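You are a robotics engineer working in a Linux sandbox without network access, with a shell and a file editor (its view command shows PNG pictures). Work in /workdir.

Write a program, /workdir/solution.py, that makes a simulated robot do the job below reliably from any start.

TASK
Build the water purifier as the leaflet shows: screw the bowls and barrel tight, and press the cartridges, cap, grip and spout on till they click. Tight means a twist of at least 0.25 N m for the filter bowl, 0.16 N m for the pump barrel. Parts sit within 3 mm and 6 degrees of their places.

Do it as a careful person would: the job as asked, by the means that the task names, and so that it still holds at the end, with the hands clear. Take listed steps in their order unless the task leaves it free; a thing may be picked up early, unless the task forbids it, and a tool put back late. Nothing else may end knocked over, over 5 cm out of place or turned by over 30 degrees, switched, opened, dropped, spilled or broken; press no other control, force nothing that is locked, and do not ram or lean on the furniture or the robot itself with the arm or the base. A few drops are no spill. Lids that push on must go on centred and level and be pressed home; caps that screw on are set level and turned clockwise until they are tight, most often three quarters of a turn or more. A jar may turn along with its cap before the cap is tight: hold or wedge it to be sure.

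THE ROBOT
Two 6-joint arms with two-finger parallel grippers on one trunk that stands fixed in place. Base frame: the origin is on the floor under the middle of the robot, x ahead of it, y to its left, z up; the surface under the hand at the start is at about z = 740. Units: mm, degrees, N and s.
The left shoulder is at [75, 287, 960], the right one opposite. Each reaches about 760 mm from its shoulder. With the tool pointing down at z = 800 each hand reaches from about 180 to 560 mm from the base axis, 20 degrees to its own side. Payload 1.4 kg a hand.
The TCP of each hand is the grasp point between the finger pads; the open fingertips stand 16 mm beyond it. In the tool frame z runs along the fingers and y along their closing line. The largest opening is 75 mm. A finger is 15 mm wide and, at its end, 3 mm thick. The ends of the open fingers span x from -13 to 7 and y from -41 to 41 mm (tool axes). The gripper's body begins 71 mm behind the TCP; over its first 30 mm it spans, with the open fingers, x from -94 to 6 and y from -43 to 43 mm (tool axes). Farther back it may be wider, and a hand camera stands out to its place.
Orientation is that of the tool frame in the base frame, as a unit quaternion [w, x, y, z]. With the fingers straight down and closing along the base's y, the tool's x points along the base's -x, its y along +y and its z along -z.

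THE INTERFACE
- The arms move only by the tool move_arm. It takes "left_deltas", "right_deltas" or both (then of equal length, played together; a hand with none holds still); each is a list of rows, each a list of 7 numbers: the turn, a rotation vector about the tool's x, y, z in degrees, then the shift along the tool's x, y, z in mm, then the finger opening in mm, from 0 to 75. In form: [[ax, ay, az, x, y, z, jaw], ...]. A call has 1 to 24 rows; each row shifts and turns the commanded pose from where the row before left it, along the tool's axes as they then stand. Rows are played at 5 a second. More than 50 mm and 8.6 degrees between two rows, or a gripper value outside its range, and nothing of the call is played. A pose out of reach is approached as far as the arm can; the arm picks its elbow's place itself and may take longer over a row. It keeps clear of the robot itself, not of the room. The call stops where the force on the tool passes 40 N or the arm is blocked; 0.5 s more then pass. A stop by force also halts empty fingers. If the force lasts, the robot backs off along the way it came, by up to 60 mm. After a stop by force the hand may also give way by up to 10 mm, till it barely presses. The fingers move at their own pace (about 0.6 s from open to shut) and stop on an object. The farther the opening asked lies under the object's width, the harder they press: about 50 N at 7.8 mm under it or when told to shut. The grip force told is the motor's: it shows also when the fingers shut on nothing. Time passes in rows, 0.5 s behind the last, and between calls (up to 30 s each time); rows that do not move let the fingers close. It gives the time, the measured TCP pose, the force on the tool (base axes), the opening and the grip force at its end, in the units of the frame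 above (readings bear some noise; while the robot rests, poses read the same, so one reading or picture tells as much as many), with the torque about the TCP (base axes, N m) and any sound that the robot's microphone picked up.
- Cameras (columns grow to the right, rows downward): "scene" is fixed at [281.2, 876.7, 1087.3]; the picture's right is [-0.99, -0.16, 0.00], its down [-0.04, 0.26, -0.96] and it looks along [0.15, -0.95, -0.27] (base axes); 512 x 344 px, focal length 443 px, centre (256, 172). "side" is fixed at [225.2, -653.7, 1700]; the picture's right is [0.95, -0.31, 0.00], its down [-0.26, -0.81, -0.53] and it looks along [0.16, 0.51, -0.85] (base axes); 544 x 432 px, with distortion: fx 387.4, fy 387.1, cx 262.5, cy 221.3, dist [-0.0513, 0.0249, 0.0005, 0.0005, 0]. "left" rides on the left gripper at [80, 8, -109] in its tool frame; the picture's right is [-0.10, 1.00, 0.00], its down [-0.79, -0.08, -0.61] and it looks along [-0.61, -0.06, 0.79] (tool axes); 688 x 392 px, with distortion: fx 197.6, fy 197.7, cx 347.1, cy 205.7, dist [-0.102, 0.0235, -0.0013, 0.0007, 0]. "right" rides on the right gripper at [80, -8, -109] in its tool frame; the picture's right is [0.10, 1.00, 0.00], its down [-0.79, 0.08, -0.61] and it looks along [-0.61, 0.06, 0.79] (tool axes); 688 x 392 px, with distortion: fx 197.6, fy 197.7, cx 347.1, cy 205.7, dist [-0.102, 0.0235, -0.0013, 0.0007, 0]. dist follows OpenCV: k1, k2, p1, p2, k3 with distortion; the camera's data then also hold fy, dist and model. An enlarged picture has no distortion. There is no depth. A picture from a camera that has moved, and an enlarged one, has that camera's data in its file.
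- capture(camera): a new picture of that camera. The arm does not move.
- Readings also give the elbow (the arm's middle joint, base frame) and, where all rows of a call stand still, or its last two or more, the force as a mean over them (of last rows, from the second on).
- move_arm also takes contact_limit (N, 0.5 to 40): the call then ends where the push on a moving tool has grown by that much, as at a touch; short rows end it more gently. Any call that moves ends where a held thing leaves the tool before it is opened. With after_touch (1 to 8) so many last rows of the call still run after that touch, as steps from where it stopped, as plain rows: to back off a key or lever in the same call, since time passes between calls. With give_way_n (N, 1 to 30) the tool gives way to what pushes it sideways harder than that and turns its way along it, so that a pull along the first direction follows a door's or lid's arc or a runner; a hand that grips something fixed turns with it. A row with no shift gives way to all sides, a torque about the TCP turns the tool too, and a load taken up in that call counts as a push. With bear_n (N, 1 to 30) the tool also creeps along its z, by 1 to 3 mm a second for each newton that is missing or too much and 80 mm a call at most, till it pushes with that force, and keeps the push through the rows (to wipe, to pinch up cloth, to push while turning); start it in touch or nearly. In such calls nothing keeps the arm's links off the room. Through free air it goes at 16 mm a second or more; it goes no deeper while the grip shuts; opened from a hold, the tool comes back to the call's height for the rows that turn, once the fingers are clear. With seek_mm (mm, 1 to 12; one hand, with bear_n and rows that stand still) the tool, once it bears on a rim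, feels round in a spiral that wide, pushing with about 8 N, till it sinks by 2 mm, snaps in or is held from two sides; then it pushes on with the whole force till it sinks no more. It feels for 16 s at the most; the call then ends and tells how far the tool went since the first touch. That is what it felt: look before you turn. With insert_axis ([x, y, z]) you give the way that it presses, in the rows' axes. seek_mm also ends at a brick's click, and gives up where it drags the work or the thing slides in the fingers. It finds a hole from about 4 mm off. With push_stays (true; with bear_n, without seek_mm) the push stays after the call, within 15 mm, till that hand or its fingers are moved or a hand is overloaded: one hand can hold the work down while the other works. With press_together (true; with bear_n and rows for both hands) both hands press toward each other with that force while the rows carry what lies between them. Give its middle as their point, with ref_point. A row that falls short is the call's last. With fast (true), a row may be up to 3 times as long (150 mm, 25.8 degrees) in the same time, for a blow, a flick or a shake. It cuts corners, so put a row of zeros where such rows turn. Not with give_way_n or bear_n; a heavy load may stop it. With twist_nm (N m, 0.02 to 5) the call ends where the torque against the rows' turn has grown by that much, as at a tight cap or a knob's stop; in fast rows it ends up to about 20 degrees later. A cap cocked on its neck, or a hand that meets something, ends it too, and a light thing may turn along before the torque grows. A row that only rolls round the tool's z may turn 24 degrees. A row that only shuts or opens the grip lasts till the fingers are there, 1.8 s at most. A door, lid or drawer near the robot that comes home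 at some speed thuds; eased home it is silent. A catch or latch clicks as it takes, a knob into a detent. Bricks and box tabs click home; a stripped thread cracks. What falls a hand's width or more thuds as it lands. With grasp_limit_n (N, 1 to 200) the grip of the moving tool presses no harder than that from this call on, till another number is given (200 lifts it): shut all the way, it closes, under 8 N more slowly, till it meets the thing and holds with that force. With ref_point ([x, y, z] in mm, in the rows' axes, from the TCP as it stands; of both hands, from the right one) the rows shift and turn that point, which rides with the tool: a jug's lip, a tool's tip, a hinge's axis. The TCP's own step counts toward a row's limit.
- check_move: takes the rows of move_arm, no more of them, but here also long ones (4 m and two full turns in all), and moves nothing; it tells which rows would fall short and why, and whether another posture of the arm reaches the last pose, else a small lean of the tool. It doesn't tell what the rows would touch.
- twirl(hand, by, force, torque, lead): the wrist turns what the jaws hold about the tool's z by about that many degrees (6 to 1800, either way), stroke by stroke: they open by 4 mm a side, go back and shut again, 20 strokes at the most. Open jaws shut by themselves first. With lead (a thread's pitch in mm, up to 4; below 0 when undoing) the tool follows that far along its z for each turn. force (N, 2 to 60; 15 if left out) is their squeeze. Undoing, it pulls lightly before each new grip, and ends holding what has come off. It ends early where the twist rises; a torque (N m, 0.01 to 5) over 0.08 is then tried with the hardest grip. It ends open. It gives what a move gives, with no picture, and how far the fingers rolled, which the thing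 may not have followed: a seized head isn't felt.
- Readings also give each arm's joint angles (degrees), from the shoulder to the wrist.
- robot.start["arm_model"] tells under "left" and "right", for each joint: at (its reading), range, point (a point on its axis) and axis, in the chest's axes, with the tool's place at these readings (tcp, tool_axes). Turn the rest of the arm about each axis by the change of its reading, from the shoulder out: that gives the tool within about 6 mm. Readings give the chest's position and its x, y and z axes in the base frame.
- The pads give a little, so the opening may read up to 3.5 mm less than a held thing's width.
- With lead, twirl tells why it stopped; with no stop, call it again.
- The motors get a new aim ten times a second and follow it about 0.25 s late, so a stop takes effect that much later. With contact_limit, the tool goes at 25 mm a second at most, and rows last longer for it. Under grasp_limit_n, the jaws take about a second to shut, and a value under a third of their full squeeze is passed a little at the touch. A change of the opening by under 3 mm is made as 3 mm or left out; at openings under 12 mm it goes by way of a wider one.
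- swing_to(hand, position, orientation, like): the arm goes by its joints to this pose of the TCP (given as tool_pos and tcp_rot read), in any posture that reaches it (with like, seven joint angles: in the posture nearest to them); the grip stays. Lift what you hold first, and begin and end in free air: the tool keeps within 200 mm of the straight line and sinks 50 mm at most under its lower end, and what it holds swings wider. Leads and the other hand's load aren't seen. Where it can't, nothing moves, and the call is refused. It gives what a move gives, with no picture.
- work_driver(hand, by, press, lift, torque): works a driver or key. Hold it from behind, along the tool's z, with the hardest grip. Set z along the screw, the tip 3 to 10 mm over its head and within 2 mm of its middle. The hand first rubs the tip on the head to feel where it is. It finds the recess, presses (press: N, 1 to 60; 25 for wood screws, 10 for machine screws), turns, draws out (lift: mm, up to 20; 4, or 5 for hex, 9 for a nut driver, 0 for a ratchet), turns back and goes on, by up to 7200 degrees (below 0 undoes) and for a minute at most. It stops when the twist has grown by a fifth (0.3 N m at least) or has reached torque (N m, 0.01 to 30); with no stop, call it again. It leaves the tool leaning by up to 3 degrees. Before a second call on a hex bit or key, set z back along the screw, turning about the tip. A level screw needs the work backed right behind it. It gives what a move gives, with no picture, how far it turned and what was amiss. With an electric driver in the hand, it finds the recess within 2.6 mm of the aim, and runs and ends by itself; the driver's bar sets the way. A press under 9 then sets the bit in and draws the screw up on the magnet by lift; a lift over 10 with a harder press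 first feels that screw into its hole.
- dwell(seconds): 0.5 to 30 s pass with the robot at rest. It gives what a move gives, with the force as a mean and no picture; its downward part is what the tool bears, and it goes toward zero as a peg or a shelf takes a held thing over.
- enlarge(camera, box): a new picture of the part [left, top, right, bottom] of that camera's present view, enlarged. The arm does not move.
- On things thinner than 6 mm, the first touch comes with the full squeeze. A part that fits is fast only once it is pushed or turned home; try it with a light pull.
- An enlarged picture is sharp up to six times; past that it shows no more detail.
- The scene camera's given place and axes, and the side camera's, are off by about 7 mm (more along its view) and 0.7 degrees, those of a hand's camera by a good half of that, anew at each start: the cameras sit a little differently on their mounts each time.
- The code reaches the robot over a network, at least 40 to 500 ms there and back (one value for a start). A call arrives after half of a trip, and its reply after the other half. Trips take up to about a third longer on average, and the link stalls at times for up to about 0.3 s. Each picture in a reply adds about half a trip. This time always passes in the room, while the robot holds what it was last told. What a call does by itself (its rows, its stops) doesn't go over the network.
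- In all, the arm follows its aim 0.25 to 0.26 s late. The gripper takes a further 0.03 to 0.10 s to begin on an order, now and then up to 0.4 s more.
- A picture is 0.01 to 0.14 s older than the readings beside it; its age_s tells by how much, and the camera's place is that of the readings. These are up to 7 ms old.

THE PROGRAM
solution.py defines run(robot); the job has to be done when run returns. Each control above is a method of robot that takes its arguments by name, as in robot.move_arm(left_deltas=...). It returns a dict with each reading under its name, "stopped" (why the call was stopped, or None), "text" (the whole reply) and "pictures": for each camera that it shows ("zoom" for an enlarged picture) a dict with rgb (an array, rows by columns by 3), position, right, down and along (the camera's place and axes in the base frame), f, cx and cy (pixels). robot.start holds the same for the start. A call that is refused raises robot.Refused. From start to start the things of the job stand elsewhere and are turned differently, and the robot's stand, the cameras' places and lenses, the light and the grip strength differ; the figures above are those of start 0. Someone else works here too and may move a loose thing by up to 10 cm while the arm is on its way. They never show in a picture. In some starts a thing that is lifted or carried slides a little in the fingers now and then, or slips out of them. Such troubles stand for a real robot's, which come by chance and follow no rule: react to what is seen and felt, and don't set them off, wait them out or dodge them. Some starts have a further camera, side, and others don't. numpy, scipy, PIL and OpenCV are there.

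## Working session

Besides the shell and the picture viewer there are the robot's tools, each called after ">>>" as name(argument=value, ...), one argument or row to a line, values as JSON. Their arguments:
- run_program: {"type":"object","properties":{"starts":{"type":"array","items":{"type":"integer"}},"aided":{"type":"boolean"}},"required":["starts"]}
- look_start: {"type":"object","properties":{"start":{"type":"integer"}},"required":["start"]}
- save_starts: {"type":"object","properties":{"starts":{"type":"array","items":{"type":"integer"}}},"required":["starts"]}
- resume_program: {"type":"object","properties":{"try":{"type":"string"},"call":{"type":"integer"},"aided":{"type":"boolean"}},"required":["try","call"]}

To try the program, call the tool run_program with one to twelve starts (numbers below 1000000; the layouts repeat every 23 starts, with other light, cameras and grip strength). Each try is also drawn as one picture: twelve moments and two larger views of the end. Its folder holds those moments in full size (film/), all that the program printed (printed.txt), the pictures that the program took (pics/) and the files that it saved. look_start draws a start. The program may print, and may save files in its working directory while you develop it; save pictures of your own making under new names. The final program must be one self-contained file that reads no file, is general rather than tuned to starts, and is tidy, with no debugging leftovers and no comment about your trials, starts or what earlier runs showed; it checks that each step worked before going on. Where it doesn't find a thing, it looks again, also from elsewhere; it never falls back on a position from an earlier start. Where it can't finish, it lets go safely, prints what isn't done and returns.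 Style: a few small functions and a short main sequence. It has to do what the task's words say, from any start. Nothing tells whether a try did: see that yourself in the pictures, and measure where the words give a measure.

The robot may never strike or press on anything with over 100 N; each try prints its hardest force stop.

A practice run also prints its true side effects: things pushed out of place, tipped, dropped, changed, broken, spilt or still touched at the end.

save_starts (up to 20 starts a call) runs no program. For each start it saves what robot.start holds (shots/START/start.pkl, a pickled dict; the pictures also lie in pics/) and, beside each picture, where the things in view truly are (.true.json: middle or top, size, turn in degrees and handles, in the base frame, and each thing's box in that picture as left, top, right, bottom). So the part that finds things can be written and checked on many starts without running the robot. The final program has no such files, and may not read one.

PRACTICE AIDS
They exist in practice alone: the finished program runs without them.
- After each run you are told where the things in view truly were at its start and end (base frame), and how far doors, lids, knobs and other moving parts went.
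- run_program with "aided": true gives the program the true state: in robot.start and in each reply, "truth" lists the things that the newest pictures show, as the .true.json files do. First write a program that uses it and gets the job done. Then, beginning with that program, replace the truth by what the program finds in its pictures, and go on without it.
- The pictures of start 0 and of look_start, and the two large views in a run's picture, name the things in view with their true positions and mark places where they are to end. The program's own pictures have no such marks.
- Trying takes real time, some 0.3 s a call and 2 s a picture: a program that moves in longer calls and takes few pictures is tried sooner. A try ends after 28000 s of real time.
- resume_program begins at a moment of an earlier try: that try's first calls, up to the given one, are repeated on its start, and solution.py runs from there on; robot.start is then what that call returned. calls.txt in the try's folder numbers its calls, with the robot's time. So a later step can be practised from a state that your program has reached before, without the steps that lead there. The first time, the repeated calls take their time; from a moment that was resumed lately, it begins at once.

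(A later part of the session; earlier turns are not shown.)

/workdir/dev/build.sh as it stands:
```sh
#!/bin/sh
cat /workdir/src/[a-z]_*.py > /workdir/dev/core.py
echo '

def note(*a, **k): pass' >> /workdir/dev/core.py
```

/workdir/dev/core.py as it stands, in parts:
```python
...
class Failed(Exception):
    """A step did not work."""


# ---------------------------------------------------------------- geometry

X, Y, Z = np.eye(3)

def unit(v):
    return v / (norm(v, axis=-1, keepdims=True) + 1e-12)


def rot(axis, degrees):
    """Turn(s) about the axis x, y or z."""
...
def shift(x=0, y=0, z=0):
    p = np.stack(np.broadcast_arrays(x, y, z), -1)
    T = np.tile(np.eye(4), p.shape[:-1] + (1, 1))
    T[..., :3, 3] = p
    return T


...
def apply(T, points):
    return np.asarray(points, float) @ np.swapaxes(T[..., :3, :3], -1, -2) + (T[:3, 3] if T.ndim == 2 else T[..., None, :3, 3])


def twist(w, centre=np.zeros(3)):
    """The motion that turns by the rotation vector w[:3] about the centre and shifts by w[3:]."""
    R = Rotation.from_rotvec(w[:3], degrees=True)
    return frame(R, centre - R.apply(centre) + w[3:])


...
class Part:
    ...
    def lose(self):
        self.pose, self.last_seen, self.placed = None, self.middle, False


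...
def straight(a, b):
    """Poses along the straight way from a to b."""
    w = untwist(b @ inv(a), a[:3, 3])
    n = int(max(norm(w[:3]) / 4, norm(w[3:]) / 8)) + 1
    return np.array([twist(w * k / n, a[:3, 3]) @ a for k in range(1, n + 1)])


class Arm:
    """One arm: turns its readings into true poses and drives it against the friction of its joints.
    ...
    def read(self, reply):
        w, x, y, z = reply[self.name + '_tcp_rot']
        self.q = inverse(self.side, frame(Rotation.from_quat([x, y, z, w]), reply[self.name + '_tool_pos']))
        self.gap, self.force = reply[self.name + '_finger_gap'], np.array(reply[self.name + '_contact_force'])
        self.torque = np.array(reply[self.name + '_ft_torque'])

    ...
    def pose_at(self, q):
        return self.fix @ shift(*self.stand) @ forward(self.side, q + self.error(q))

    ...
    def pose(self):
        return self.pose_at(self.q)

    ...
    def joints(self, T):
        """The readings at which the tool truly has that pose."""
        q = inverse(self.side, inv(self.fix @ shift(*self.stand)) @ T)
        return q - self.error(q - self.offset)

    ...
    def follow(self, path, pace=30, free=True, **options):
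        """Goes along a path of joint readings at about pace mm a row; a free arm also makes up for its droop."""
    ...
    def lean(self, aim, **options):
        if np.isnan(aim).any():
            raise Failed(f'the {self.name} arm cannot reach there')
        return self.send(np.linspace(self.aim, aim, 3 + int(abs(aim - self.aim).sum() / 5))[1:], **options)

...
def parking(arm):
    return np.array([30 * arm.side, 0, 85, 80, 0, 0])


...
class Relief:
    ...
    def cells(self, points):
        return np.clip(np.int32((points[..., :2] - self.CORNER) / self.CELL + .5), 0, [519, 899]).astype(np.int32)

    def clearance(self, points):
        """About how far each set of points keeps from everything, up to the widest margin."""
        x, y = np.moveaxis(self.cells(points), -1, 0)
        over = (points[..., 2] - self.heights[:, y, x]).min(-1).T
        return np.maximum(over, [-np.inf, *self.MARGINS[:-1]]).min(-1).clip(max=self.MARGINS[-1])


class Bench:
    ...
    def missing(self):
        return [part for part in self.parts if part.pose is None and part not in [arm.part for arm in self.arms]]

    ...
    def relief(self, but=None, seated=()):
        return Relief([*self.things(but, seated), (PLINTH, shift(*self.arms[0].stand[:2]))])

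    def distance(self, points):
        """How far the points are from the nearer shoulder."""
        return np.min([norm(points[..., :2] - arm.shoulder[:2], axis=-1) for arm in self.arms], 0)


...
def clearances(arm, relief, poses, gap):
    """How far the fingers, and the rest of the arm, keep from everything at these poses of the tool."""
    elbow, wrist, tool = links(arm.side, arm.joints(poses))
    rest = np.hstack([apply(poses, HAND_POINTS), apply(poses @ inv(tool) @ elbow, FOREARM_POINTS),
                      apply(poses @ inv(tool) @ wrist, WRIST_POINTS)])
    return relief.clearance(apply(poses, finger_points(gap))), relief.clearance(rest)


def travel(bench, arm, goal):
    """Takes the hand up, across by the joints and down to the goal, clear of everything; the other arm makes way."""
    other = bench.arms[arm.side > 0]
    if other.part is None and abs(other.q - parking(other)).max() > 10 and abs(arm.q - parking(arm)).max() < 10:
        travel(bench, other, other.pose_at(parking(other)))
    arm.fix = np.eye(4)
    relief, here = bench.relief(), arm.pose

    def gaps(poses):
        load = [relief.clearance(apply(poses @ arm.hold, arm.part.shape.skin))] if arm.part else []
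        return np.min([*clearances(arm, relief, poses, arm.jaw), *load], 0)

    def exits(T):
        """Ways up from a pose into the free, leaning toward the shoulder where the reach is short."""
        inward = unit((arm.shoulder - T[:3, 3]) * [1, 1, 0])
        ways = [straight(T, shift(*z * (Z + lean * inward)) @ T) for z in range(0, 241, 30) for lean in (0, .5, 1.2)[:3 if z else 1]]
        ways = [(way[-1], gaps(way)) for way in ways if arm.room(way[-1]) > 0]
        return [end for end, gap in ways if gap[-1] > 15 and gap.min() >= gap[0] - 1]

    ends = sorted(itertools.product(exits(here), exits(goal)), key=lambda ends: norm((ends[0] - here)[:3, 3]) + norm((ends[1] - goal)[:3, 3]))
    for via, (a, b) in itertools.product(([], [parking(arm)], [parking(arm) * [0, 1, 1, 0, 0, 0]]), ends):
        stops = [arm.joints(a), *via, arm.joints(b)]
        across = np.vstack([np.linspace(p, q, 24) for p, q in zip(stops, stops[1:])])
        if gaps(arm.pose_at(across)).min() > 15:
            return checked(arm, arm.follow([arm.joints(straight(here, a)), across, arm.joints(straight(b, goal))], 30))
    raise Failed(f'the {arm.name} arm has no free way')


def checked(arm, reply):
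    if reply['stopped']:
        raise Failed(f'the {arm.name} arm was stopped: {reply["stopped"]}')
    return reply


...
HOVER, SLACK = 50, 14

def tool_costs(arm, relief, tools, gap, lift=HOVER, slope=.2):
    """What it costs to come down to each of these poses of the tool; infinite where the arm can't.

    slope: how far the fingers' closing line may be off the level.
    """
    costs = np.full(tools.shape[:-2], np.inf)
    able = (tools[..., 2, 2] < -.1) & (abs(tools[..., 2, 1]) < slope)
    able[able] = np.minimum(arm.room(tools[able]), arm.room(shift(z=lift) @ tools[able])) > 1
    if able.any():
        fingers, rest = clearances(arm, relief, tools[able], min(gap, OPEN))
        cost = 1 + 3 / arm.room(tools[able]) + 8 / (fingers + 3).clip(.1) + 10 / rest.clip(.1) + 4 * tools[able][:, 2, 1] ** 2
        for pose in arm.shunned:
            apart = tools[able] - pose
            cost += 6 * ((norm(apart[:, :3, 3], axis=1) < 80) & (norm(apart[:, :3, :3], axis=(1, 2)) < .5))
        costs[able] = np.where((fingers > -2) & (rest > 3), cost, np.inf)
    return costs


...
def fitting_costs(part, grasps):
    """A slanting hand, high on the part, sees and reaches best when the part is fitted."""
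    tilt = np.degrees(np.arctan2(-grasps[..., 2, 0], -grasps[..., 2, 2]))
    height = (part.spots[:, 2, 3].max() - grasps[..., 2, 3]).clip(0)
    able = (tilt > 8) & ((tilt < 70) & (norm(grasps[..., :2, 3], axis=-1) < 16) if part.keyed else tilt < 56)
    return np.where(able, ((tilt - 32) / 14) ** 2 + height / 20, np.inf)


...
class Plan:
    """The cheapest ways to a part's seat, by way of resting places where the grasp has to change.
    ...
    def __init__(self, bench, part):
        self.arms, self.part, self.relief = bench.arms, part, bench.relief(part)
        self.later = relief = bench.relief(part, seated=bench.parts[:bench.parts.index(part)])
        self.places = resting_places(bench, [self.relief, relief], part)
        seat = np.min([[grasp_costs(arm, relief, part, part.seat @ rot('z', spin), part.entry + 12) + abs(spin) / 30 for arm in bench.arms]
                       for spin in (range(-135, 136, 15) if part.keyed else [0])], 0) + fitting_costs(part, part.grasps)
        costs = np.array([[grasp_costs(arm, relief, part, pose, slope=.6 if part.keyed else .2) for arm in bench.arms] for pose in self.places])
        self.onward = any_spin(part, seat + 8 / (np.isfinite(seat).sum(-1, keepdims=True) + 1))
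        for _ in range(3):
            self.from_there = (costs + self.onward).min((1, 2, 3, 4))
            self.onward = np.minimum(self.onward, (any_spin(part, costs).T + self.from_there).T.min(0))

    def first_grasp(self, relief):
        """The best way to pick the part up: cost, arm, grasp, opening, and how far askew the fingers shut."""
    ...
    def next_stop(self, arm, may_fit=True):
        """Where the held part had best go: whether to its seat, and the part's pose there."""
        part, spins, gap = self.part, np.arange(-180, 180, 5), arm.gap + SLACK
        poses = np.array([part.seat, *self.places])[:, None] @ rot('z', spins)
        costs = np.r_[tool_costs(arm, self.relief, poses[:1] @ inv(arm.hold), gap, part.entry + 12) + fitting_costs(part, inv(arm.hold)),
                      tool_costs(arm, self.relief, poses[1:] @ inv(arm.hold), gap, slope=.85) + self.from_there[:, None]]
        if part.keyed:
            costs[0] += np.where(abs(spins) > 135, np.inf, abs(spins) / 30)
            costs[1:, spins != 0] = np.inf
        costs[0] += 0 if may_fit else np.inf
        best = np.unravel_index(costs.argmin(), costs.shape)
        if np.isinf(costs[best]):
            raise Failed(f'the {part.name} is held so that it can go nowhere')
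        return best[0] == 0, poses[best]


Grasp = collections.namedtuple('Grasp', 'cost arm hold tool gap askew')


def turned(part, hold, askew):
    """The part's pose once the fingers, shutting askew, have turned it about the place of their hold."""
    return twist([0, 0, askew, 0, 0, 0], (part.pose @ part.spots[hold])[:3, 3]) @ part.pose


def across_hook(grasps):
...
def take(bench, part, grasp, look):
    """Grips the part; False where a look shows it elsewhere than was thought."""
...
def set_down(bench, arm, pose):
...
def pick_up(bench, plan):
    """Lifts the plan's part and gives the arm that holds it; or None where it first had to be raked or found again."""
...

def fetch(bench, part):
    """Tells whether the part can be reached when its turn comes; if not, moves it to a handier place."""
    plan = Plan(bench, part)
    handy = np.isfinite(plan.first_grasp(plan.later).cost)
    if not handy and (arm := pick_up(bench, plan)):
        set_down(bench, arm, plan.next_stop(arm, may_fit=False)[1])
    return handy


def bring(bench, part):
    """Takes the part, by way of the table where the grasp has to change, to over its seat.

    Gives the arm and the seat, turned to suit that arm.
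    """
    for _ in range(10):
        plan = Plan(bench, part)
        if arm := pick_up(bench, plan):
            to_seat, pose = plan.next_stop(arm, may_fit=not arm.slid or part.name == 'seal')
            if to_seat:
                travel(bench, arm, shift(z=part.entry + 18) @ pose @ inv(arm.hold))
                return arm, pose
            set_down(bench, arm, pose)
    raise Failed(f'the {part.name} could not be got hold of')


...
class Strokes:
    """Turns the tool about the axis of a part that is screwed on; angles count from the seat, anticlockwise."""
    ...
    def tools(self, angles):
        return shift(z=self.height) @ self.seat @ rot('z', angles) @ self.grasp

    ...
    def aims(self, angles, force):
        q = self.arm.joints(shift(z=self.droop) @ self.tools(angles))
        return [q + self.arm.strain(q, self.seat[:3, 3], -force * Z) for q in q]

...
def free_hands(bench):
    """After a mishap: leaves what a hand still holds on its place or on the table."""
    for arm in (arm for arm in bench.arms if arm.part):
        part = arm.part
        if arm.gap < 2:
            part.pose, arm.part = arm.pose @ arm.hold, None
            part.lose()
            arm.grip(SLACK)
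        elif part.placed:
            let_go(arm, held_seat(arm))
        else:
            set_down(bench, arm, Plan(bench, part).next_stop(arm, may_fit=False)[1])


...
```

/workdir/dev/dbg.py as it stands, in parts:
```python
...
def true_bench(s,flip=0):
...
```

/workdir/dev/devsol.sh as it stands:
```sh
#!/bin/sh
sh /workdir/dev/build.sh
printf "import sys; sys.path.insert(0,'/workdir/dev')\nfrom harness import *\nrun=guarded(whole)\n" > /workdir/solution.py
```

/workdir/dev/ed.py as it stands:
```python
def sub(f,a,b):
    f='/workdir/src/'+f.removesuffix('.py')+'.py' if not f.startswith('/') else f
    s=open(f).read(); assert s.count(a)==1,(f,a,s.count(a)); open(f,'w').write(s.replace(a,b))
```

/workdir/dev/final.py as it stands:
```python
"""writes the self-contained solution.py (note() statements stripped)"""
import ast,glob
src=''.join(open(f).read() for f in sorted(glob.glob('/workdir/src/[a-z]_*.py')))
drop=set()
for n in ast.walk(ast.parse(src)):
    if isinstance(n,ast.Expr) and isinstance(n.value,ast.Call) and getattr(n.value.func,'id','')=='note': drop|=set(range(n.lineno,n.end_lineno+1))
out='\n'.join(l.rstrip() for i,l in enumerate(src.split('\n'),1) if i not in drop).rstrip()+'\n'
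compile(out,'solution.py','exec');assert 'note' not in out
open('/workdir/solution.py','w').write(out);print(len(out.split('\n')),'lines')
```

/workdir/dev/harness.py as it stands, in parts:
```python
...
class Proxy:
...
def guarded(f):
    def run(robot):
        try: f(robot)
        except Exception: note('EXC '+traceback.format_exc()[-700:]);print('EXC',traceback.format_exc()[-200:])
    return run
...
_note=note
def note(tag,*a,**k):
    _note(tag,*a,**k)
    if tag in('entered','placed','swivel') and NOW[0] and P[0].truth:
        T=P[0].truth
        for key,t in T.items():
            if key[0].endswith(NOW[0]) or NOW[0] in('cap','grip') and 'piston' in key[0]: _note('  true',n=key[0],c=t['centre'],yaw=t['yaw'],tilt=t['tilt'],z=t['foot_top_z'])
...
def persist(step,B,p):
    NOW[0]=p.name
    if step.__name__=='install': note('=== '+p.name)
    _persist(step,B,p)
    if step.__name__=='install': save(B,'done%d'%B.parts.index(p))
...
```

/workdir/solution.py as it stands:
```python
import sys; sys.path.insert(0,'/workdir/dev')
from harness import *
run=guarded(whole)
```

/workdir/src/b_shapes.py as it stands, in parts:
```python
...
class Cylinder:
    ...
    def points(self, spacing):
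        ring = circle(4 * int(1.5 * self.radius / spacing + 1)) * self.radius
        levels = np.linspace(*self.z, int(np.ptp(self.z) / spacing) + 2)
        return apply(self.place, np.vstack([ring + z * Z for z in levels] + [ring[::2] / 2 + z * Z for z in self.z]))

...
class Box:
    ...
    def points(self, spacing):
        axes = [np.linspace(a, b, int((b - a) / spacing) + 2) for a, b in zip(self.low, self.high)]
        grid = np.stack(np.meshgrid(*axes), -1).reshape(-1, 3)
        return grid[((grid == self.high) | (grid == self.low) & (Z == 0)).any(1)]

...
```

```bash
cd /workdir; cat > tmp/e1.py <<'E'
import sys; sys.path.insert(0,'/workdir/dev')
from ed import sub
s=open('/workdir/src/f_bench.py').read();a=s.index('def travel');b=s.index('def checked')
s=s[:a]+'''def free_way(arm, relief, goal):
    """A path of joint readings up, across and down to the goal, as clear of everything as can be."""
    def gaps(path):
        poses = arm.pose_at(path)
        load = [relief.clearance(apply(poses @ arm.hold, arm.part.shape.skin))] if arm.part else []
        return np.min([*clearances(arm, relief, poses, arm.jaw), *load], 0)

    def exits(T):
        """Paths up from a pose, straight or by the shoulder, each with its length and the room that it leaves."""
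        inward, q = unit((arm.shoulder - T[:3, 3]) * [1, 1, 0]), arm.joints(T)
        lines = [straight(T, shift(*z * (Z + lean * inward)) @ T) for z in range(30, 241, 30) for lean in (0, .5, 1.2)]
        arcs = [np.linspace(q, q - [0, lift, 0, 0, 0, 0], 2 + lift) for lift in range(0, 31, 5)]
        for path in [arm.joints(line) for line in lines if arm.room(line).min() > 0] + arcs:
            gap, way = gaps(path), (arm.pose_at(path[-1]) - T)[:3, 3]
            yield path, norm(way * [2, 2, 1]), gap[-1] if gap.min() > gap[0] - 1 else gap.min()

    best, most = None, min(*gaps(np.array([arm.q, arm.joints(goal)])), 6) - 4
    ends = sorted(itertools.product(exits(arm.pose), exits(goal)), key=lambda ends: ends[0][1] + ends[1][1])
    for via, ((up, _, room_up), (down, _, room_down)) in itertools.product(([], [parking(arm)], [parking(arm) * [0, 1, 1, 0, 0, 0]]), ends):
        if most < 15 and min(room_up, room_down) > most:
            stops = [up[-1], *via, down[-1]]
            across = np.vstack([np.linspace(p, q, 24) for p, q in zip(stops, stops[1:])])
            room = min(room_up, room_down, gaps(across).min())
            if room > most:
                best, most = np.vstack([up, across, down[::-1]]), room
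    note('way', room=most)
    if best is None:
        raise Failed(f'the {arm.name} arm has no free way')
    return best


def travel(bench, arm, goal):
    """Takes the hand to the goal through the free; the other arm makes way."""
    other = bench.arms[arm.side > 0]
    if other.part is None and abs(other.q - parking(other)).max() > 10 and abs(arm.q - parking(arm)).max() < 10:
        travel(bench, other, other.pose_at(parking(other)))
    arm.fix = np.eye(4)
    checked(arm, arm.follow(free_way(arm, bench.relief(), goal), 30))


'''+s[b:]
open('/workdir/src/f_bench.py','w').write(s)
sub('h_plan',"""        return best[0] == 0, poses[best]
""","""        return best[0] == 0, poses[best]

    def last_resort(self, arm):
        \"\"\"For a part that is held so that it can't be set to rest: its lowest pose over a free place, to tip over from.\"\"\"
        turns = Rotation.random(4000, self.rng).as_matrix()
        poses = np.array(self.places)[np.arange(len(turns)) % len(self.places)]
        poses[:, :3, :3] = turns
        poses[:, 2, 3] -= apply(poses, self.part.shape.skin)[..., 2].min(1)
        costs = tool_costs(arm, self.relief, poses @ inv(arm.hold), arm.gap + SLACK, slope=.85)
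        return poses[(costs + apply(poses, [self.part.shape.middle])[:, 0, 2]).argmin()]
""")
sub('h_plan',"self.arms, self.part, self.relief = bench.arms, part, bench.relief(part)","self.arms, self.rng, self.part, self.relief = bench.arms, bench.rng, part, bench.relief(part)")
s=open('/workdir/src/i_hands.py').read();a=s.index('def fetch');b=s.index('def bring')
s=s[:a]+'''def fetch(bench, part):
    """Moves the part to a handier place if it lies far off or the purifier will get in its way; tells whether that is done."""
    plan = Plan(bench, part)
    if bench.distance(part.middle) < 620 and plan.first_grasp(plan.later).cost < plan.first_grasp(plan.relief).cost + 1.5:
        return True
    if arm := pick_up(bench, plan):
        set_down(bench, arm, plan.next_stop(arm, may_fit=False)[1])
    return bool(arm)


'''+s[b:]
open('/workdir/src/i_hands.py','w').write(s)
sub('k_main',"""            set_down(bench, arm, Plan(bench, part).next_stop(arm, may_fit=False)[1])
""","""            plan = Plan(bench, part)
            try:
                set_down(bench, arm, plan.next_stop(arm, may_fit=False)[1])
            except Stuck:
                set_down(bench, arm, plan.last_resort(arm))
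                part.lose()
""")
sub('h_plan',"raise Failed(f'the {part.name} is held so","raise Stuck(f'the {part.name} is held so")
sub('a_head','''    """A step did not work."""
''','''    """A step did not work."""


class Stuck(Failed):
    """A held part can be taken neither to its seat nor to rest."""
''')
H='/workdir/dev/harness.py'
sub(H,"def note(tag,*a,**k):\n","def note(tag,*a,**k):\n    if tag=='way' and k['room']>=15: return\n")
E
python3 tmp/e1.py; sh dev/build.sh; cat > dev/dry.py <<'E'
"""dry.py SEED...: planning-only run. seed<15: true layout, else random layout"""
import sys,io,contextlib,traceback
from dbg import *
import core
def layout(seed):
    if seed<15: return true_bench(seed,seed%2)
    r=np.random.default_rng(seed);B=true_bench(int(r.integers(15)))
    loose=[p for p in B.parts if p.name not in('seal','piston')]
    for p in loose: p.pose=None
    st=B.arms[0].stand
    for p in loose:
        rel=B.relief()
        while 1:
            y=r.uniform(-460,130) if p.name[-4:] in('idge','bowl') else r.uniform(-180,470)
            T=shift(r.uniform(255+st[0],215),y)@rot('z',r.uniform(0,360))@p.rests[int(p.keyed)];pts=apply(T,p.shape.skin)
            if B.distance(pts.mean(0))<705 and abs(y-st[1])<540 and rel.clearance(pts*[1,1,0]+[0,0,9.9])>=9.8: p.pose=T;break
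    return B
def dry(seed,verbose=False):
    B=layout(seed);r=np.random.default_rng(seed);L=[];true={p:p.pose for p in B.parts}
    for p in B.parts: p.pose=twist(np.r_[0,0,r.normal(0,1.5),r.normal(0,2.5,2),0],p.middle)@p.pose
    def note(tag,*a,**k):
        if verbose: print(tag,{a:np.round(b,1) if not isinstance(b,(str,type(None))) else b for a,b in k.items()})
        if tag=='way' and k['room']<15: L.append('w%d'%k['room'])
        if tag=='gripped': L.append('g')
        if tag=='rake': L.append('r');note.way=k['way']
        if tag=='RETRY': L.append('[%s]'%k['why'][4:])
    def send(a,aims,**o):
        a.aim=aims[-1];a.q=aims[-1]-a.lead+r.normal(0,.1,6);a.aim=a.q+a.lead
        a.gap=a.jaw if not a.part else a.part.widths[norm(a.part.spots[:,:3,3]-inv(a.hold)[:3,3],axis=1).argmin()]
        a.torque=np.array([0,0,float(r.random()<.15)]);return dict(stopped=None,text='')
    def push(a,T,point,most,rise=0):
        if a.part:
            p=a.part;z=(T@a.hold)[2,3]
            floor=z+4 if most==1 else p.seat[2,3]+(0 if most>20 or p.name=='piston' else 6)
            T=shift(z=max(floor-z,0))@T;p.fast|=most>20
        a.lean(a.joints(T))
    def look_again(b,a,p):
        off=norm(apply(true[p],p.shape.skin)-apply(p.pose,p.shape.skin),axis=1).max();p.pose=true[p];return off
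    def measure_hold(a,view=None):
        if r.random()<.06 and a.part.name!='seal':
            a.hold=twist(np.r_[0,r.normal(0,8),0,r.uniform(0,15)*unit(a.pose[2,:3]*[-1,0,-1])])@a.hold;L.append('~')
    def survey(b,hint=None):
        for p in b.missing():
            if L[-1]=='r':
                a=min(b.arms,key=lambda a:norm((a.pose-true[p])[:3,3]));true[p]=shift(*unit((a.shoulder-true[p][:3,3])*[1,1,0])*max(note.way-12,10))@true[p]
            if min(abs(true[p][2,2]-x[2,2]) for x in p.rests)>.02 or p.keyed and abs(true[p][2,0])>.2: true[p]=shift(*true[p][:2,3])@rot('z',r.uniform(0,360))@p.rests[0]
            p.pose=true[p]
    _let=LET
    def let_go(a,pose): true[a.part]=twist(np.r_[0,0,0,r.normal(0,2,2)*(not a.part.placed),0])@pose;_let(a,pose)
    def see_seal(b,a,p):
        h=15*(r.random()<.6);p.pose=p.seat@shift(z=-22+h*.6)@rot('z',r.uniform(0,360))@rot('x',h);return h
    core.__dict__.update(note=note,look_again=look_again,measure_hold=measure_hold,survey=survey,let_go=let_go,see_seal=see_seal,sight=lambda*a:None,see_placed=lambda*a:0)
    Arm.send,Arm.push=send,push
    Strokes.aims=lambda s,angles,f:list(s.arm.joints(s.tools(angles)));Strokes.resists=lambda*a:True
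    for a in B.arms: a.q=a.aim=parking(a)*1.;a.offset=r.normal(0,1.5,6)
    t=time.time();ok='OK'
    try:
      with contextlib.redirect_stdout(sys.stdout if verbose else io.StringIO()):
        for step,p in itertools.product((fetch,install),B.parts):
            n=len(L)
            if verbose: print('===',step.__name__,p.name)
            try: persist(step,B,p)
            finally:
                if len(L)>n: L.insert(n,' '+(p.name[:3].upper() if step is install else p.name[:3])+':')
        for a in B.arms: travel(B,a,a.pose_at(parking(a)))
    except Failed as f: ok='FAIL'
    except Exception: ok='EXC '+traceback.format_exc()[-400:]
    print(seed,ok,'%ds'%(time.time()-t),''.join(k if n==1 or len(k)<3 and 0 else k+'*%d'%n for k,g in itertools.groupby(L) for n in [len(list(g))]),flush=True);return B
LET=core.let_go
if __name__=='__main__':
    for s in sys.argv[1:]: dry(int(s.strip('v')),'v' in s)
E
cd dev; export OMP_NUM_THREADS=1 OPENBLAS_NUM_THREADS=1; (python3 dry.py 3 13 > ../tmp/d1.txt 2>&1 &  python3 dry.py 4 11 > ../tmp/d2.txt 2>&1; wait); cat ../tmp/d[12].txt | cut -c1-600
```

```text
3 OK 157s  sed:g bar:g~ SEA:g SEA:g SED:g*2 CAR:[right arm cannot reach there]g*2[carbon cartridge does not go on]g[carbon cartridge does not go on]g[carbon cartridge does not go on]g~g~*2g~*2g[carbon cartridge does not go on]g[carbon cartridge does not go on]g[carbon cartridge does not go on]g BOW:g*2 BOW:g*2 BAR:g*2 PIS:g CAP:g[cap does not go on]g[cap does not go on]~g[cap does not go on]g GRI:g SPO:g*3
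13 OK 136s  cap:g gri:g SEA:g SEA:g SED:g*2~g[sediment cartridge does not go on]~g[sediment cartridge does not go on]~g[sediment cartridge does not go on]g CAR:g*2[carbon cartridge does not go on]g[carbon cartridge does not go on]g[carbon cartridge does not go on]g[carbon cartridge does not go on]~g BOW:g~g BOW:g*3 BAR:g*2 PIS:g CAP:g GRI:g SPO:g~g*2
4 OK 131s  bar:g cap:g SEA:g SEA:g SED:g*2[sediment cartridge does not go on]g CAR:g*2[carbon cartridge does not go on]g[carbon cartridge does not go on]g[carbon cartridge does not go on]g[carbon cartridge does not go on]g BOW:g*2 BOW:g*2 BAR:g*2 PIS:g CAP:g~g[cap does not go on]g[cap does not go on]g GRI:g SPO:g*3
11 OK 93s  sed:g SEA:g SEA:g SED:g*2 CAR:g BOW:g*2 BOW:g*3~g BAR:g*3 PIS:g CAP:g GRI:g SPO:g*2
```

```bash
cd /workdir/dev; export OMP_NUM_THREADS=1 OPENBLAS_NUM_THREADS=1; sed -i "s/        a.lean(a.joints(T))/        a.lead=a.lead*0;a.lean(a.joints(T))/; s/p.name=='piston' else 6)/p.name=='piston' else 4)/; s/if r.random()<.06 and/if r.random()<(.12 if view is None else 0) and/" dry.py; python3 -m cProfile -s cumtime dry.py 11 2>&1 | head -40 | cut -c1-150 | grep -E "OK|FAIL|core.py" | head -22
```

```text
11 OK 98s  sed:g~*2 SEA:g SEA:g SED:g*2 CAR:g BOW:g*2 BOW:g*2~g BAR:g*3 PIS:g CAP:g GRI:g SPO:g*2
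       22    0.002    0.000   98.692    4.486 core.py:1594(persist)
    11024    0.988    0.000   75.853    0.007 core.py:986(tool_costs)
    12397    0.351    0.000   68.643    0.006 core.py:805(clearances)
       12    0.000    0.000   65.606    5.467 core.py:1587(install)
       11    0.006    0.001   64.649    5.877 core.py:1517(place)
       11    0.001    0.000   64.213    5.838 core.py:1266(bring)
       28    0.033    0.001   63.561    2.270 core.py:1045(__init__)
     2390    0.625    0.000   60.272    0.025 core.py:1004(grasp_costs)
    32507   17.247    0.001   53.529    0.002 core.py:767(clearance)
       11    0.003    0.000   33.084    3.008 core.py:1256(fetch)
       38    0.447    0.012   22.778    0.599 core.py:1057(first_grasp)
       18    0.002    0.000   17.760    0.987 core.py:1245(pick_up)
    37812    8.497    0.000   14.247    0.000 core.py:764(cells)
    47895    0.869    0.000   11.951    0.000 core.py:539(joints)
    33701    0.355    0.000   11.565    0.000 core.py:544(room)
     3844    3.237    0.001   10.774    0.003 core.py:269(within)
    50/39    0.003    0.000   10.620    0.272 core.py:844(travel)
       50    0.021    0.000   10.063    0.201 core.py:813(free_way)
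   122184    7.286    0.000    7.512    0.000 core.py:58(apply)
     3147    0.020    0.000    7.259    0.002 core.py:815(gaps)
     2113    0.033    0.000    6.816    0.003 core.py:820(exits)
```

```bash
cd /workdir; python3 - <<'E'
import sys; sys.path.insert(0,'/workdir/dev')
from ed import sub
sub('f_bench',"""        return np.clip(np.int32((points[..., :2] - self.CORNER) / self.CELL + .5), 0, [519, 899]).astype(np.int32)
""","""        return [np.int32((points[..., k] - self.CORNER[k]) / self.CELL + .5).clip(0, self.SIZE[k] - 1) for k in (0, 1)]
""")
sub('f_bench',"MARGINS, CORNER, CELL = np.array([2, 6, 10, 16]), np.array([-600, -900]), 2","MARGINS, CORNER, SIZE, CELL = (2, 6, 10, 16), (-600, -900), (520, 900), 2")
sub('f_bench',"np.zeros((900, 520), np.float32)","np.zeros(self.SIZE[::-1], np.float32)")
sub('f_bench',"cv2.convexHull(self.cells(points))","cv2.convexHull(np.stack(self.cells(points), 1))")
sub('f_bench',"""        x, y = np.moveaxis(self.cells(points), -1, 0)
        over = (points[..., 2] - self.heights[:, y, x]).min(-1).T
""","""        x, y = self.cells(points)
        over = (np.float32(points[..., 2]) - self.heights.reshape(4, -1).take(y * self.SIZE[0] + x, 1)).min(-1).T
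""")
E
sh dev/build.sh; cd dev; export OMP_NUM_THREADS=1 OPENBLAS_NUM_THREADS=1; (python3 dry.py 100 101 102 103 104 105 106 > ../tmp/d1.txt 2>&1 &  python3 dry.py 110 111 112 113 114 115 116 > ../tmp/d2.txt 2>&1; wait); cat ../tmp/d[12].txt | cut -c1-400
```

```text
100 OK 50s  bow:g~ gri:g SEA:g SEA:g SED:g*3 CAR:g*2 BOW:g*2 BOW:g*2~g BAR:g*2~g PIS:g~[piston is held so that it can go nowhere]g CAP:g GRI:g SPO:g*2
101 OK 40s  car:g bow:g cap:g~ gri:g~ SEA:g SEA:g SED:g*2 CAR:g*2 BOW:g BOW:g~ BAR:g~g~ PIS:g CAP:g GRI:g SPO:g~g*2
102 OK 43s  sed:g bow:g~ spo:g SEA:g SEA:g SED:g CAR:g*2 BOW:g*2 BOW:g BAR:g*2 PIS:g CAP:g GRI:g SPO:g*3
103 OK 59s  bow:g spo:rg SEA:g SEA:g SED:g*2~*2g CAR:g~g BOW:g*2 BOW:g BAR:g*2 PIS:g CAP:g GRI:g SPO:g*2
104 OK 57s  SEA:g SEA:g SED:g*2~g CAR:g~*2g~g~*2g BOW:g*2 BOW:g*2 BAR:g~g PIS:g~[piston is held so that it can go nowhere]g CAP:g GRI:g SPO:g*3
105 OK 50s  SEA:g[seal is held so that it can go nowhere]g SEA:g SED:g*2 CAR:g~*2g BOW:g*2 BOW:g*2 BAR:g PIS:g CAP:g GRI:g SPO:g*3
106 OK 50s  gri:g spo:g SEA:g SEA:g SED:g*2 CAR:g*2 BOW:g*2 BOW:g*2~g BAR:g*2~ PIS:g CAP:g GRI:g SPO:g*2
110 OK 46s  bow:g bar:g~ cap:g SEA:g SEA:g SED:g*3~ CAR:g*2 BOW:g~ BOW:g BAR:g*2~ PIS:g CAP:g GRI:g SPO:g*2
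111 OK 44s  spo:g~ SEA:g SEA:g SED:g*2 CAR:g BOW:g*2~ BOW:g*2 BAR:g*2 PIS:g~ CAP:g GRI:g SPO:g*2
112 OK 45s  sed:g bow:g cap:g SEA:g SEA:g SED:g*2 CAR:g BOW:g BOW:g*2 BAR:g PIS:g CAP:g GRI:g~g SPO:g~g*2
113 OK 48s  car:g bar:g~ cap:rg~ SEA:g SEA:g SED:g*2 CAR:g BOW:g~g BOW:g*2~ BAR:g~g PIS:g CAP:g GRI:g SPO:g*3
114 OK 52s  sed:g bow:g~ spo:g SEA:g SEA:g SED:g*2~g CAR:g*2 BOW:g~ BOW:g*2 BAR:g~g PIS:g CAP:g GRI:g SPO:g~g*2
115 OK 47s  bow:g SEA:g SEA:g SED:g~ CAR:g*2 BOW:g~g BOW:g BAR:g*2 PIS:g CAP:g GRI:g~ SPO:g*3
116 OK 46s  sed:g SEA:g SEA:g SED:g CAR:g~g BOW:g*2 BOW:g BAR:g*2 PIS:g CAP:g GRI:g SPO:g*2[left arm cannot reach there]g
```

```bash
cd /workdir/dev; export OMP_NUM_THREADS=1 OPENBLAS_NUM_THREADS=1; sed -i "s/        if tag=='RETRY': L.append('\[%s\]'%k\['why'\]\[4:\])/        if tag=='RETRY': L.append('[%s @%s]'%(k['why'][4:],'>'.join(f.name for f in traceback.extract_tb(sys.exc_info()[2])[2:])))/" dry.py; (timeout 25 python3 -u dry.py 105v 2>&1 | grep -A9 "install seal" | head -12 | cut -c1-250 > ../tmp/d1.txt  &  python3 dry.py 116v 2>&1 | grep -A60 "install spout" | grep -v "^way\|at grasp" | sed 's/np.float64//g' | cut -c1-330 > ../tmp/d2.txt; wait); cat ../tmp/d[12].txt
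```

```text
=== install seal
=== install spout
grasp {'part': 'spout', 'cost': (24.0), 'arm': 'left', 'hold': np.int64(1), 'askew': np.int64(0), 'gap': (34.0), 'tilt': (65.0)}
gripped {'gap': (20.0), 'width': (20.0)}
line up {'off': array([-0.2, -0.1, -0.1,  0.2, -1.2,  5. ])}
line up {'off': array([ 0.2,  0.1, -0.1, -0.2,  0.1, -0.9])}
entered {'off': array([-0.1, -0.2, -0.1,  0. , -1.2,  4.3]), 'mouth': np.int64(18)}
grasp {'part': 'spout', 'cost': (23.9), 'arm': 'left', 'hold': np.int64(2), 'askew': np.int64(0), 'gap': (22.6), 'tilt': (25.0)}
gripped {'gap': (8.6), 'width': (8.6)}
swivel {'turn': (135.1), 'off': array([  -0.1,    0.2, -135.1,   -0.8,   -0.2,    2.9])}
swivel {'turn': (38.3), 'off': array([ -0.1,  -0. , -38.3,  -0.6,  -1.5,   3. ])}
Trying again: the left arm cannot reach there.
RETRY {'why': 'the left arm cannot reach there'}
grasp {'part': 'spout', 'cost': (6.1), 'arm': 'right', 'hold': np.int64(2), 'askew': np.int64(0), 'gap': (22.6), 'tilt': (35.0)}
gripped {'gap': (8.6), 'width': (8.6)}
swivel {'turn': (37.9), 'off': array([ -0.1,   0.1, -37.9,  -1.2,   0.6,   1.5])}
swivel {'turn': (0.2), 'off': array([ 0.1, -0.1, -0.2,  1.5, -0.8,  2.6])}
116 OK 43s  sed:g SEA:g SEA:g SED:g CAR:g~g BOW:g*2 BOW:g BAR:g*2 PIS:g CAP:g GRI:g SPO:g*2[left arm cannot reach there @fasten>let_go>let_go>follow]g
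```

```bash
cd /workdir; python3 - <<'E'
import sys; sys.path.insert(0,'/workdir/dev')
from ed import sub
sub('i_hands',"""    arm.follow(ways[int(np.isnan(ways[0]).any())], 12)
""","""    arm.follow(next((way for way in ways if np.isfinite(way).all()), [arm.q - 5 * SHOULDER]), 12)
""")
sub('f_bench',"q - [0, lift, 0, 0, 0, 0]","q - lift * SHOULDER")
sub('d_arm',"FRICTION =","SHOULDER = np.eye(6)[1]\nFRICTION =")
sub('i_hands',"plan.next_stop(arm, may_fit=not arm.slid or part.name == 'seal')","plan.next_stop(arm)")
E
sh dev/build.sh; cd dev; export OMP_NUM_THREADS=1; cat > t2.py <<'E'
from dry import *
ns=Plan.next_stop
def spy(s,arm,may_fit=True):
    try: return ns(s,arm,may_fit)
    except Stuck:
        p=s.part;tools=p.seat@rot('z',np.arange(-180,180,5))@inv(arm.hold);g=inv(arm.hold)
        print('tilt',np.degrees(np.arctan2(-g[2,0],-g[2,2])),fitting_costs(p,g),arm.name,arm.stand,'room',np.minimum(arm.room(tools),arm.room(shift(z=16)@tools)).max(),tool_costs(arm,s.relief,tools,arm.gap+SLACK,16).min());sys.exit()
Plan.next_stop=spy
dry(105,True)
E
python3 t2.py | grep -v "^way\|===" | sed 's/np.float64//g'| cut -c1-250
```

```text
grasp {'part': 'seal', 'cost': (12.5), 'arm': 'left', 'hold': np.int64(1), 'askew': np.int64(0), 'gap': (19.4), 'tilt': (35.0)}
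at grasp {'off': array([-0.1,  0.3,  0. ,  1.7,  1. ,  1.7]), 'stopped': None}
gripped {'gap': (5.4), 'width': (5.4)}
tilt 34.74149543076376 0.038345904065809136 left [-512.  -70. -740.] room 65.71106559807866 inf
```

```bash
cd /workdir; python3 - <<'E'
import sys; sys.path.insert(0,'/workdir/dev')
from ed import sub
sub('h_plan',"def tool_costs(arm, relief, tools, gap, lift=HOVER, slope=.2):","def tool_costs(arm, relief, tools, gap, lift=HOVER, slope=.2):")
sub('h_plan','''    slope: how far the fingers' closing line may be off the level.
    """
    costs = np.full(tools.shape[:-2], np.inf)
''','''    slope: how far the fingers' closing line may be off the level. A hand that already holds a part makes do with less room.
    """
    costs, least = np.full(tools.shape[:-2], np.inf), -2 if arm.part else 1
''')
sub('h_plan',"arm.room(shift(z=lift) @ tools[able])) > 1","arm.room(shift(z=lift) @ tools[able])) > least")
sub('h_plan',"3 / arm.room(tools[able]) + 8 / (fingers + 3).clip(.1)","3 / arm.room(tools[able]).clip(.3) + 8 / (fingers + 3).clip(.5)")
sub('h_plan',"(fingers > -2) & (rest > 3)","(fingers > least - 3) & (rest > least + 2)")
E
grep -n "tool_costs(" src/*.py | cut -c1-150
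```

```text
src/h_plan.py:6:def tool_costs(arm, relief, tools, gap, lift=HOVER, slope=.2):
src/h_plan.py:28:        costs[hold, clear] = tool_costs(arm, relief, pose @ part.grasps[hold, clear], part.widths[hold] + SLACK, lift, slope) + part.
src/h_plan.py:86:            costs = tool_costs(arm, relief, tools, gap, slope=.85) + onward[hold, able]
src/h_plan.py:100:        costs = np.r_[tool_costs(arm, self.relief, poses[:1] @ inv(arm.hold), gap, part.entry + 12) + fitting_costs(part, inv(arm.ho
src/h_plan.py:101:                      tool_costs(arm, self.relief, poses[1:] @ inv(arm.hold), gap, slope=.85) + self.from_there[:, None]]
src/h_plan.py:117:        costs = tool_costs(arm, self.relief, poses @ inv(arm.hold), arm.gap + SLACK, slope=.85)
src/h_plan.py:156:            costs = np.maximum.accumulate(tool_costs(arm, relief, tools, 0, slope=1)) + [np.inf, 8, 4, 0]
src/j_fit.py:76:        costs = tool_costs(arm, bench.relief(part), tools, 47, 45) + abs(TILTS[:, None] - 20) / 10 + 40 * abs(rise)
src/j_fit.py:128:        able = np.cumprod(np.isfinite(tool_costs(arm, bench.relief(), tools, arm.gap + SLACK, 8))) > 0
src/j_fit.py:148:        able = np.isfinite(tool_costs(arm, bench.relief(), tools, OPEN, -self.height - 2)) & (arm.room(tools) > 7) | (abs(angles) < 9
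```

```bash
cd /workdir; python3 - <<'E'
import sys; sys.path.insert(0,'/workdir/dev')
from ed import sub
sub('h_plan',"def tool_costs(arm, relief, tools, gap, lift=HOVER, slope=.2):","def tool_costs(arm, relief, tools, gap, lift=HOVER, slope=.2, least=1):")
sub('h_plan',''' A hand that already holds a part makes do with less room.
    """
    costs, least = np.full(tools.shape[:-2], np.inf), -2 if arm.part else 1
''',''' least: the room to be left, in degrees and mm.
    """
    costs = np.full(tools.shape[:-2], np.inf)
''')
sub('h_plan',"""        costs = np.r_[tool_costs(arm, self.relief, poses[:1] @ inv(arm.hold), gap, part.entry + 12) + fitting_costs(part, inv(arm.hold)),
                      tool_costs(arm, self.relief, poses[1:] @ inv(arm.hold), gap, slope=.85) + self.from_there[:, None]]
""","""        tools = poses @ inv(arm.hold)
        costs = np.r_[tool_costs(arm, self.relief, tools[:1], gap, part.entry + 12, .3, -2) + fitting_costs(part, inv(arm.hold)),
                      tool_costs(arm, self.relief, tools[1:], gap, HOVER, .85, -2) + self.from_there[:, None]]
""")
E
sh dev/devsol.sh; cd dev; OMP_NUM_THREADS=1 python3 dry.py 105 | cut -c1-300; cd ..; python3 dev/final.py; cp solution.py tmp/final1.py
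```

```text
105 OK 49s  SEA:g[seal is held so that it can go nowhere @place>bring>next_stop]g SEA:g SED:g*2 CAR:g~*2g BOW:g*2 BOW:g*2 BAR:g PIS:g CAP:g GRI:g SPO:g*3
sh: dev/devsol.sh: No such file or directory
python3.13: can't open file '/workdir/dev/final.py': [Errno 2] No such file or directory
```

>>> run_program(
  starts=[25,27],
)

```text
start 25: the program ran to its end; ended at 1606 s after 823 calls; force stops 0; side effects: none; picture: runs/044_start25/film.png
truly, at the start (base frame, mm): bowl seal middle [500.0, -288.0, 752.0], turned -90.0 degrees; bowl seal middle [500.0, -372.0, 752.0], turned -90.0 degrees; pump piston middle [610.0, 210.0, 806.0], turned -90.0 degrees; sediment cartridge middle [611.0, -280.0, 756.0], turned -104.0 degrees; carbon cartridge middle [423.0, -98.0, 756.0], turned -29.0 degrees; filter bowl middle [640.0, -72.0, 767.0], turned -82.0 degrees; filter bowl middle [425.0, -472.0, 767.0], turned -46.0 degrees; pump barrel middle [451.0, 238.0, 756.0], turned 45.0 degrees; barrel cap middle [389.0, 0.0, 747.0], turned -22.0 degrees; pump grip middle [722.0, 67.0, 755.0], turned 97.0 degrees; purifier spout middle [592.0, 306.0, 747.0], turned -20.0 degrees
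truly, at the end (base frame, mm): bowl seal middle [582.0, -11.0, 792.0], turned -104.0 degrees; bowl seal middle [500.0, -372.0, 752.0], turned -90.0 degrees; pump piston middle [610.0, 210.0, 806.0], turned -90.0 degrees; sediment cartridge middle [611.0, -280.0, 756.0], turned -104.0 degrees; carbon cartridge middle [423.0, -98.0, 756.0], turned -29.0 degrees; filter bowl middle [338.0, -176.0, 767.0], turned -176.0 degrees; filter bowl middle [425.0, -472.0, 767.0], turned -46.0 degrees; pump barrel middle [451.0, 238.0, 756.0], turned 45.0 degrees; barrel cap middle [389.0, 0.0, 747.0], turned -22.0 degrees; pump grip middle [455.0, 36.0, 755.0], turned 138.0 degrees; purifier spout middle [592.0, 306.0, 747.0], turned -20.0 degrees
Trying again: the seal is not on its boss.
Trying again: the seal is not on its boss.
Trying again: the seal is not on its boss.
Trying again: the seal is not on its boss.
Trying again: the seal is not on its boss.
Trying again: not to be found: seal.
Trying again: not to be found: seal.
Trying again: not to be found: seal.
Trying again: not to be found: seal.
Trying again: not to be found: seal.
Stopped: the seal could not be fitted. Not fitted: seal, seal, sediment cartridge, carbon cartridge, bowl, bowl, barrel, piston, cap, grip, spout

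start 27: the program ran to its end; ended at 2037 s after 1122 calls; force stops 0; side effects: none; picture: runs/044_start27/film.png
truly, at the start (base frame, mm): bowl seal middle [450.0, -188.0, 752.0], turned -90.0 degrees; bowl seal middle [450.0, -272.0, 752.0], turned -90.0 degrees; pump piston middle [560.0, 310.0, 806.0], turned -90.0 degrees; sediment cartridge middle [546.0, -396.0, 756.0], turned -1.0 degrees; carbon cartridge middle [548.0, -239.0, 756.0], turned -24.0 degrees; filter bowl middle [662.0, -378.0, 767.0], turned 126.0 degrees; filter bowl middle [647.0, -210.0, 767.0], turned 103.0 degrees; pump barrel middle [661.0, 34.0, 756.0], turned -25.0 degrees; barrel cap middle [452.0, 96.0, 747.0], turned -168.0 degrees; pump grip middle [610.0, 179.0, 755.0], turned -146.0 degrees; purifier spout middle [317.0, 209.0, 747.0], turned -147.0 degrees
truly, at the end (base frame, mm): bowl seal middle [510.0, 95.0, 768.0], turned -118.0 degrees; bowl seal middle [510.0, 10.0, 768.0], turned -53.0 degrees; pump piston middle [509.0, 175.0, 842.0], turned -126.0 degrees; sediment cartridge middle [510.0, 95.0, 824.0], turned -147.0 degrees; carbon cartridge middle [510.0, 9.0, 824.0], turned -74.0 degrees; filter bowl middle [510.0, 10.0, 824.0], turned -158.0 degrees; filter bowl middle [510.0, 95.0, 824.0], turned -37.0 degrees; pump barrel middle [510.0, 175.0, 816.0], turned 165.0 degrees; barrel cap middle [510.0, 175.0, 865.0], turned 133.0 degrees; pump grip middle [509.0, 175.0, 909.0], turned -106.0 degrees; purifier spout middle [510.0, -75.0, 811.0], turned -90.0 degrees
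Trying again: the bowl slipped out of the fingers.
The purifier is built.
```

```bash
cd /workdir; ls dev | tr '\n' ' '; cat > dev/final.py <<'E'
"""writes the self-contained solution.py (note() statements stripped)"""
import ast,glob
src=''.join(open(f).read() for f in sorted(glob.glob('/workdir/src/[a-z]_*.py')))
drop=set()
for n in ast.walk(ast.parse(src)):
    if isinstance(n,ast.Expr) and isinstance(n.value,ast.Call) and getattr(n.value.func,'id','')=='note': drop|=set(range(n.lineno,n.end_lineno+1))
out='\n'.join(l.rstrip() for i,l in enumerate(src.split('\n'),1) if i not in drop).rstrip()+'\n'
compile(out,'solution.py','exec');assert 'note' not in out
open('/workdir/solution.py','w').write(out);print(len(out.split('\n')),'lines')
E
cat > dev/devsol.sh <<'E'
#!/bin/sh
sh /workdir/dev/build.sh
printf "import sys; sys.path.insert(0,'/workdir/dev')\nfrom harness import *\nrun=guarded(whole)\n" > /workdir/solution.py
E
grep -c "range(0, 37, 6)" src/i_hands.py; grep -c "def find_again" src/k_main.py; grep -c "least=1" src/h_plan.py; grep -n "=== seal" runs/044_start25/log.txt; awk '/=== seal/{f=1} f' runs/044_start25/log.txt | grep -Ev " (push|sight) " | head -32 | cut -c1-170
```

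```text
1
1
1
29:132 260s === seal 
132 260s === seal 
132 260s grasp part=seal cost=12.65 arm=right hold=1 askew=0 gap=19.40 tilt=35.00
135 270s look_again #11 score=0.90 mark=1 off=[-0.2 0.4 -0.0 1.0 4.0 -0.9]
138 273s look_again #12 score=0.90 mark=1 off=[-0.0 -0.0 0.1 0.1 0.3 0.1]
139 275s at grasp off=[0.3 0.7 -0.1 4.1 -1.8 -0.6] stopped=None
140 277s gripped gap=5.40 width=5.40
142 279s hold #13 met=0.89 off=[0.7 0.4 -0.5 3.3 0.5 -1.2] slid=[0.7 0.4 -0.5 3.4 0.7 -0.9]
145 286s hold #14 met=0.87 off=[0.0 -0.1 -0.0 0.1 0.1 -0.1] slid=[0.7 0.3 -0.5 3.5 0.8 -1.0]
145 286s line up off=[-0.1 -0.4 0.2 -1.9 -0.2 2.8]
147 288s hold #16 met=0.88 off=[0.0 -0.2 -0.0 0.1 0.1 -0.1] slid=[0.7 0.3 -0.5 3.6 0.8 -1.1]
147 288s line up off=[0.2 -0.1 -0.1 0.7 0.7 0.9]
149 291s hold #18 met=0.89 off=[0.0 -0.3 -0.0 0.1 0.1 -0.1] slid=[0.7 0.2 -0.5 3.5 0.8 -1.1]
149 291s line up off=[0.1 -0.0 0.2 -0.4 1.6 0.1]
151 294s hold #20 met=0.88 off=[-0.0 -0.3 0.0 0.1 0.1 -0.1] slid=[0.7 0.1 -0.5 3.5 0.8 -1.1]
151 294s line up off=[-0.3 0.0 -0.4 1.0 -0.6 1.0]
153 296s hold #22 met=0.89 off=[-0.0 -0.3 0.0 -0.0 0.0 -0.0] slid=[0.7 0.1 -0.5 3.5 0.8 -1.0]
153 296s line up off=[0.5 -0.4 0.4 0.5 0.9 0.8]
155 299s hold #24 met=0.89 off=[0.0 -0.3 -0.0 0.1 0.1 -0.1] slid=[0.7 0.1 -0.5 3.6 0.8 -1.0]
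155 299s line up off=[-0.2 0.5 -0.2 -1.3 1.0 -0.1]
157 302s hold #26 met=0.89 off=[0.0 -0.4 -0.0 0.0 0.1 -0.1] slid=[0.8 0.0 -0.5 3.5 0.8 -1.0]
157 302s line up off=[-0.0 -0.3 -0.0 0.5 0.4 1.1]
160 306s seal #29 met=0.86 at=[0.6 -1.4 13.1] tilt=24.17 az=-82.19
163 312s line up off=[0.3 -1.2 -0.7 0.8 -1.3 12.0]
165 314s line up off=[0.3 -0.1 -0.0 -0.1 -0.4 -0.3]
180 332s seal #33 met=0.33 at=[0.3 -1.4 11.9] tilt=20.34 az=-72.56
180 332s RETRY why=the seal is not on its boss
183 343s seal #35 met=0.43 at=[-1.1 -0.6 14.3] tilt=21.98 az=-83.47
186 352s seal #37 met=0.87 at=[0.7 -1.9 13.6] tilt=25.98 az=-74.15
187 352s seal #39 met=0.88 at=[0.3 -2.2 14.0] tilt=25.90 az=-74.44
190 360s line up off=[0.3 -1.1 -0.0 -0.0 3.9 5.8]
192 362s line up off=[0.3 -0.2 0.5 0.9 2.2 -1.4]
194 365s line up off=[0.1 -0.1 0.1 1.7 1.5 0.3]
```

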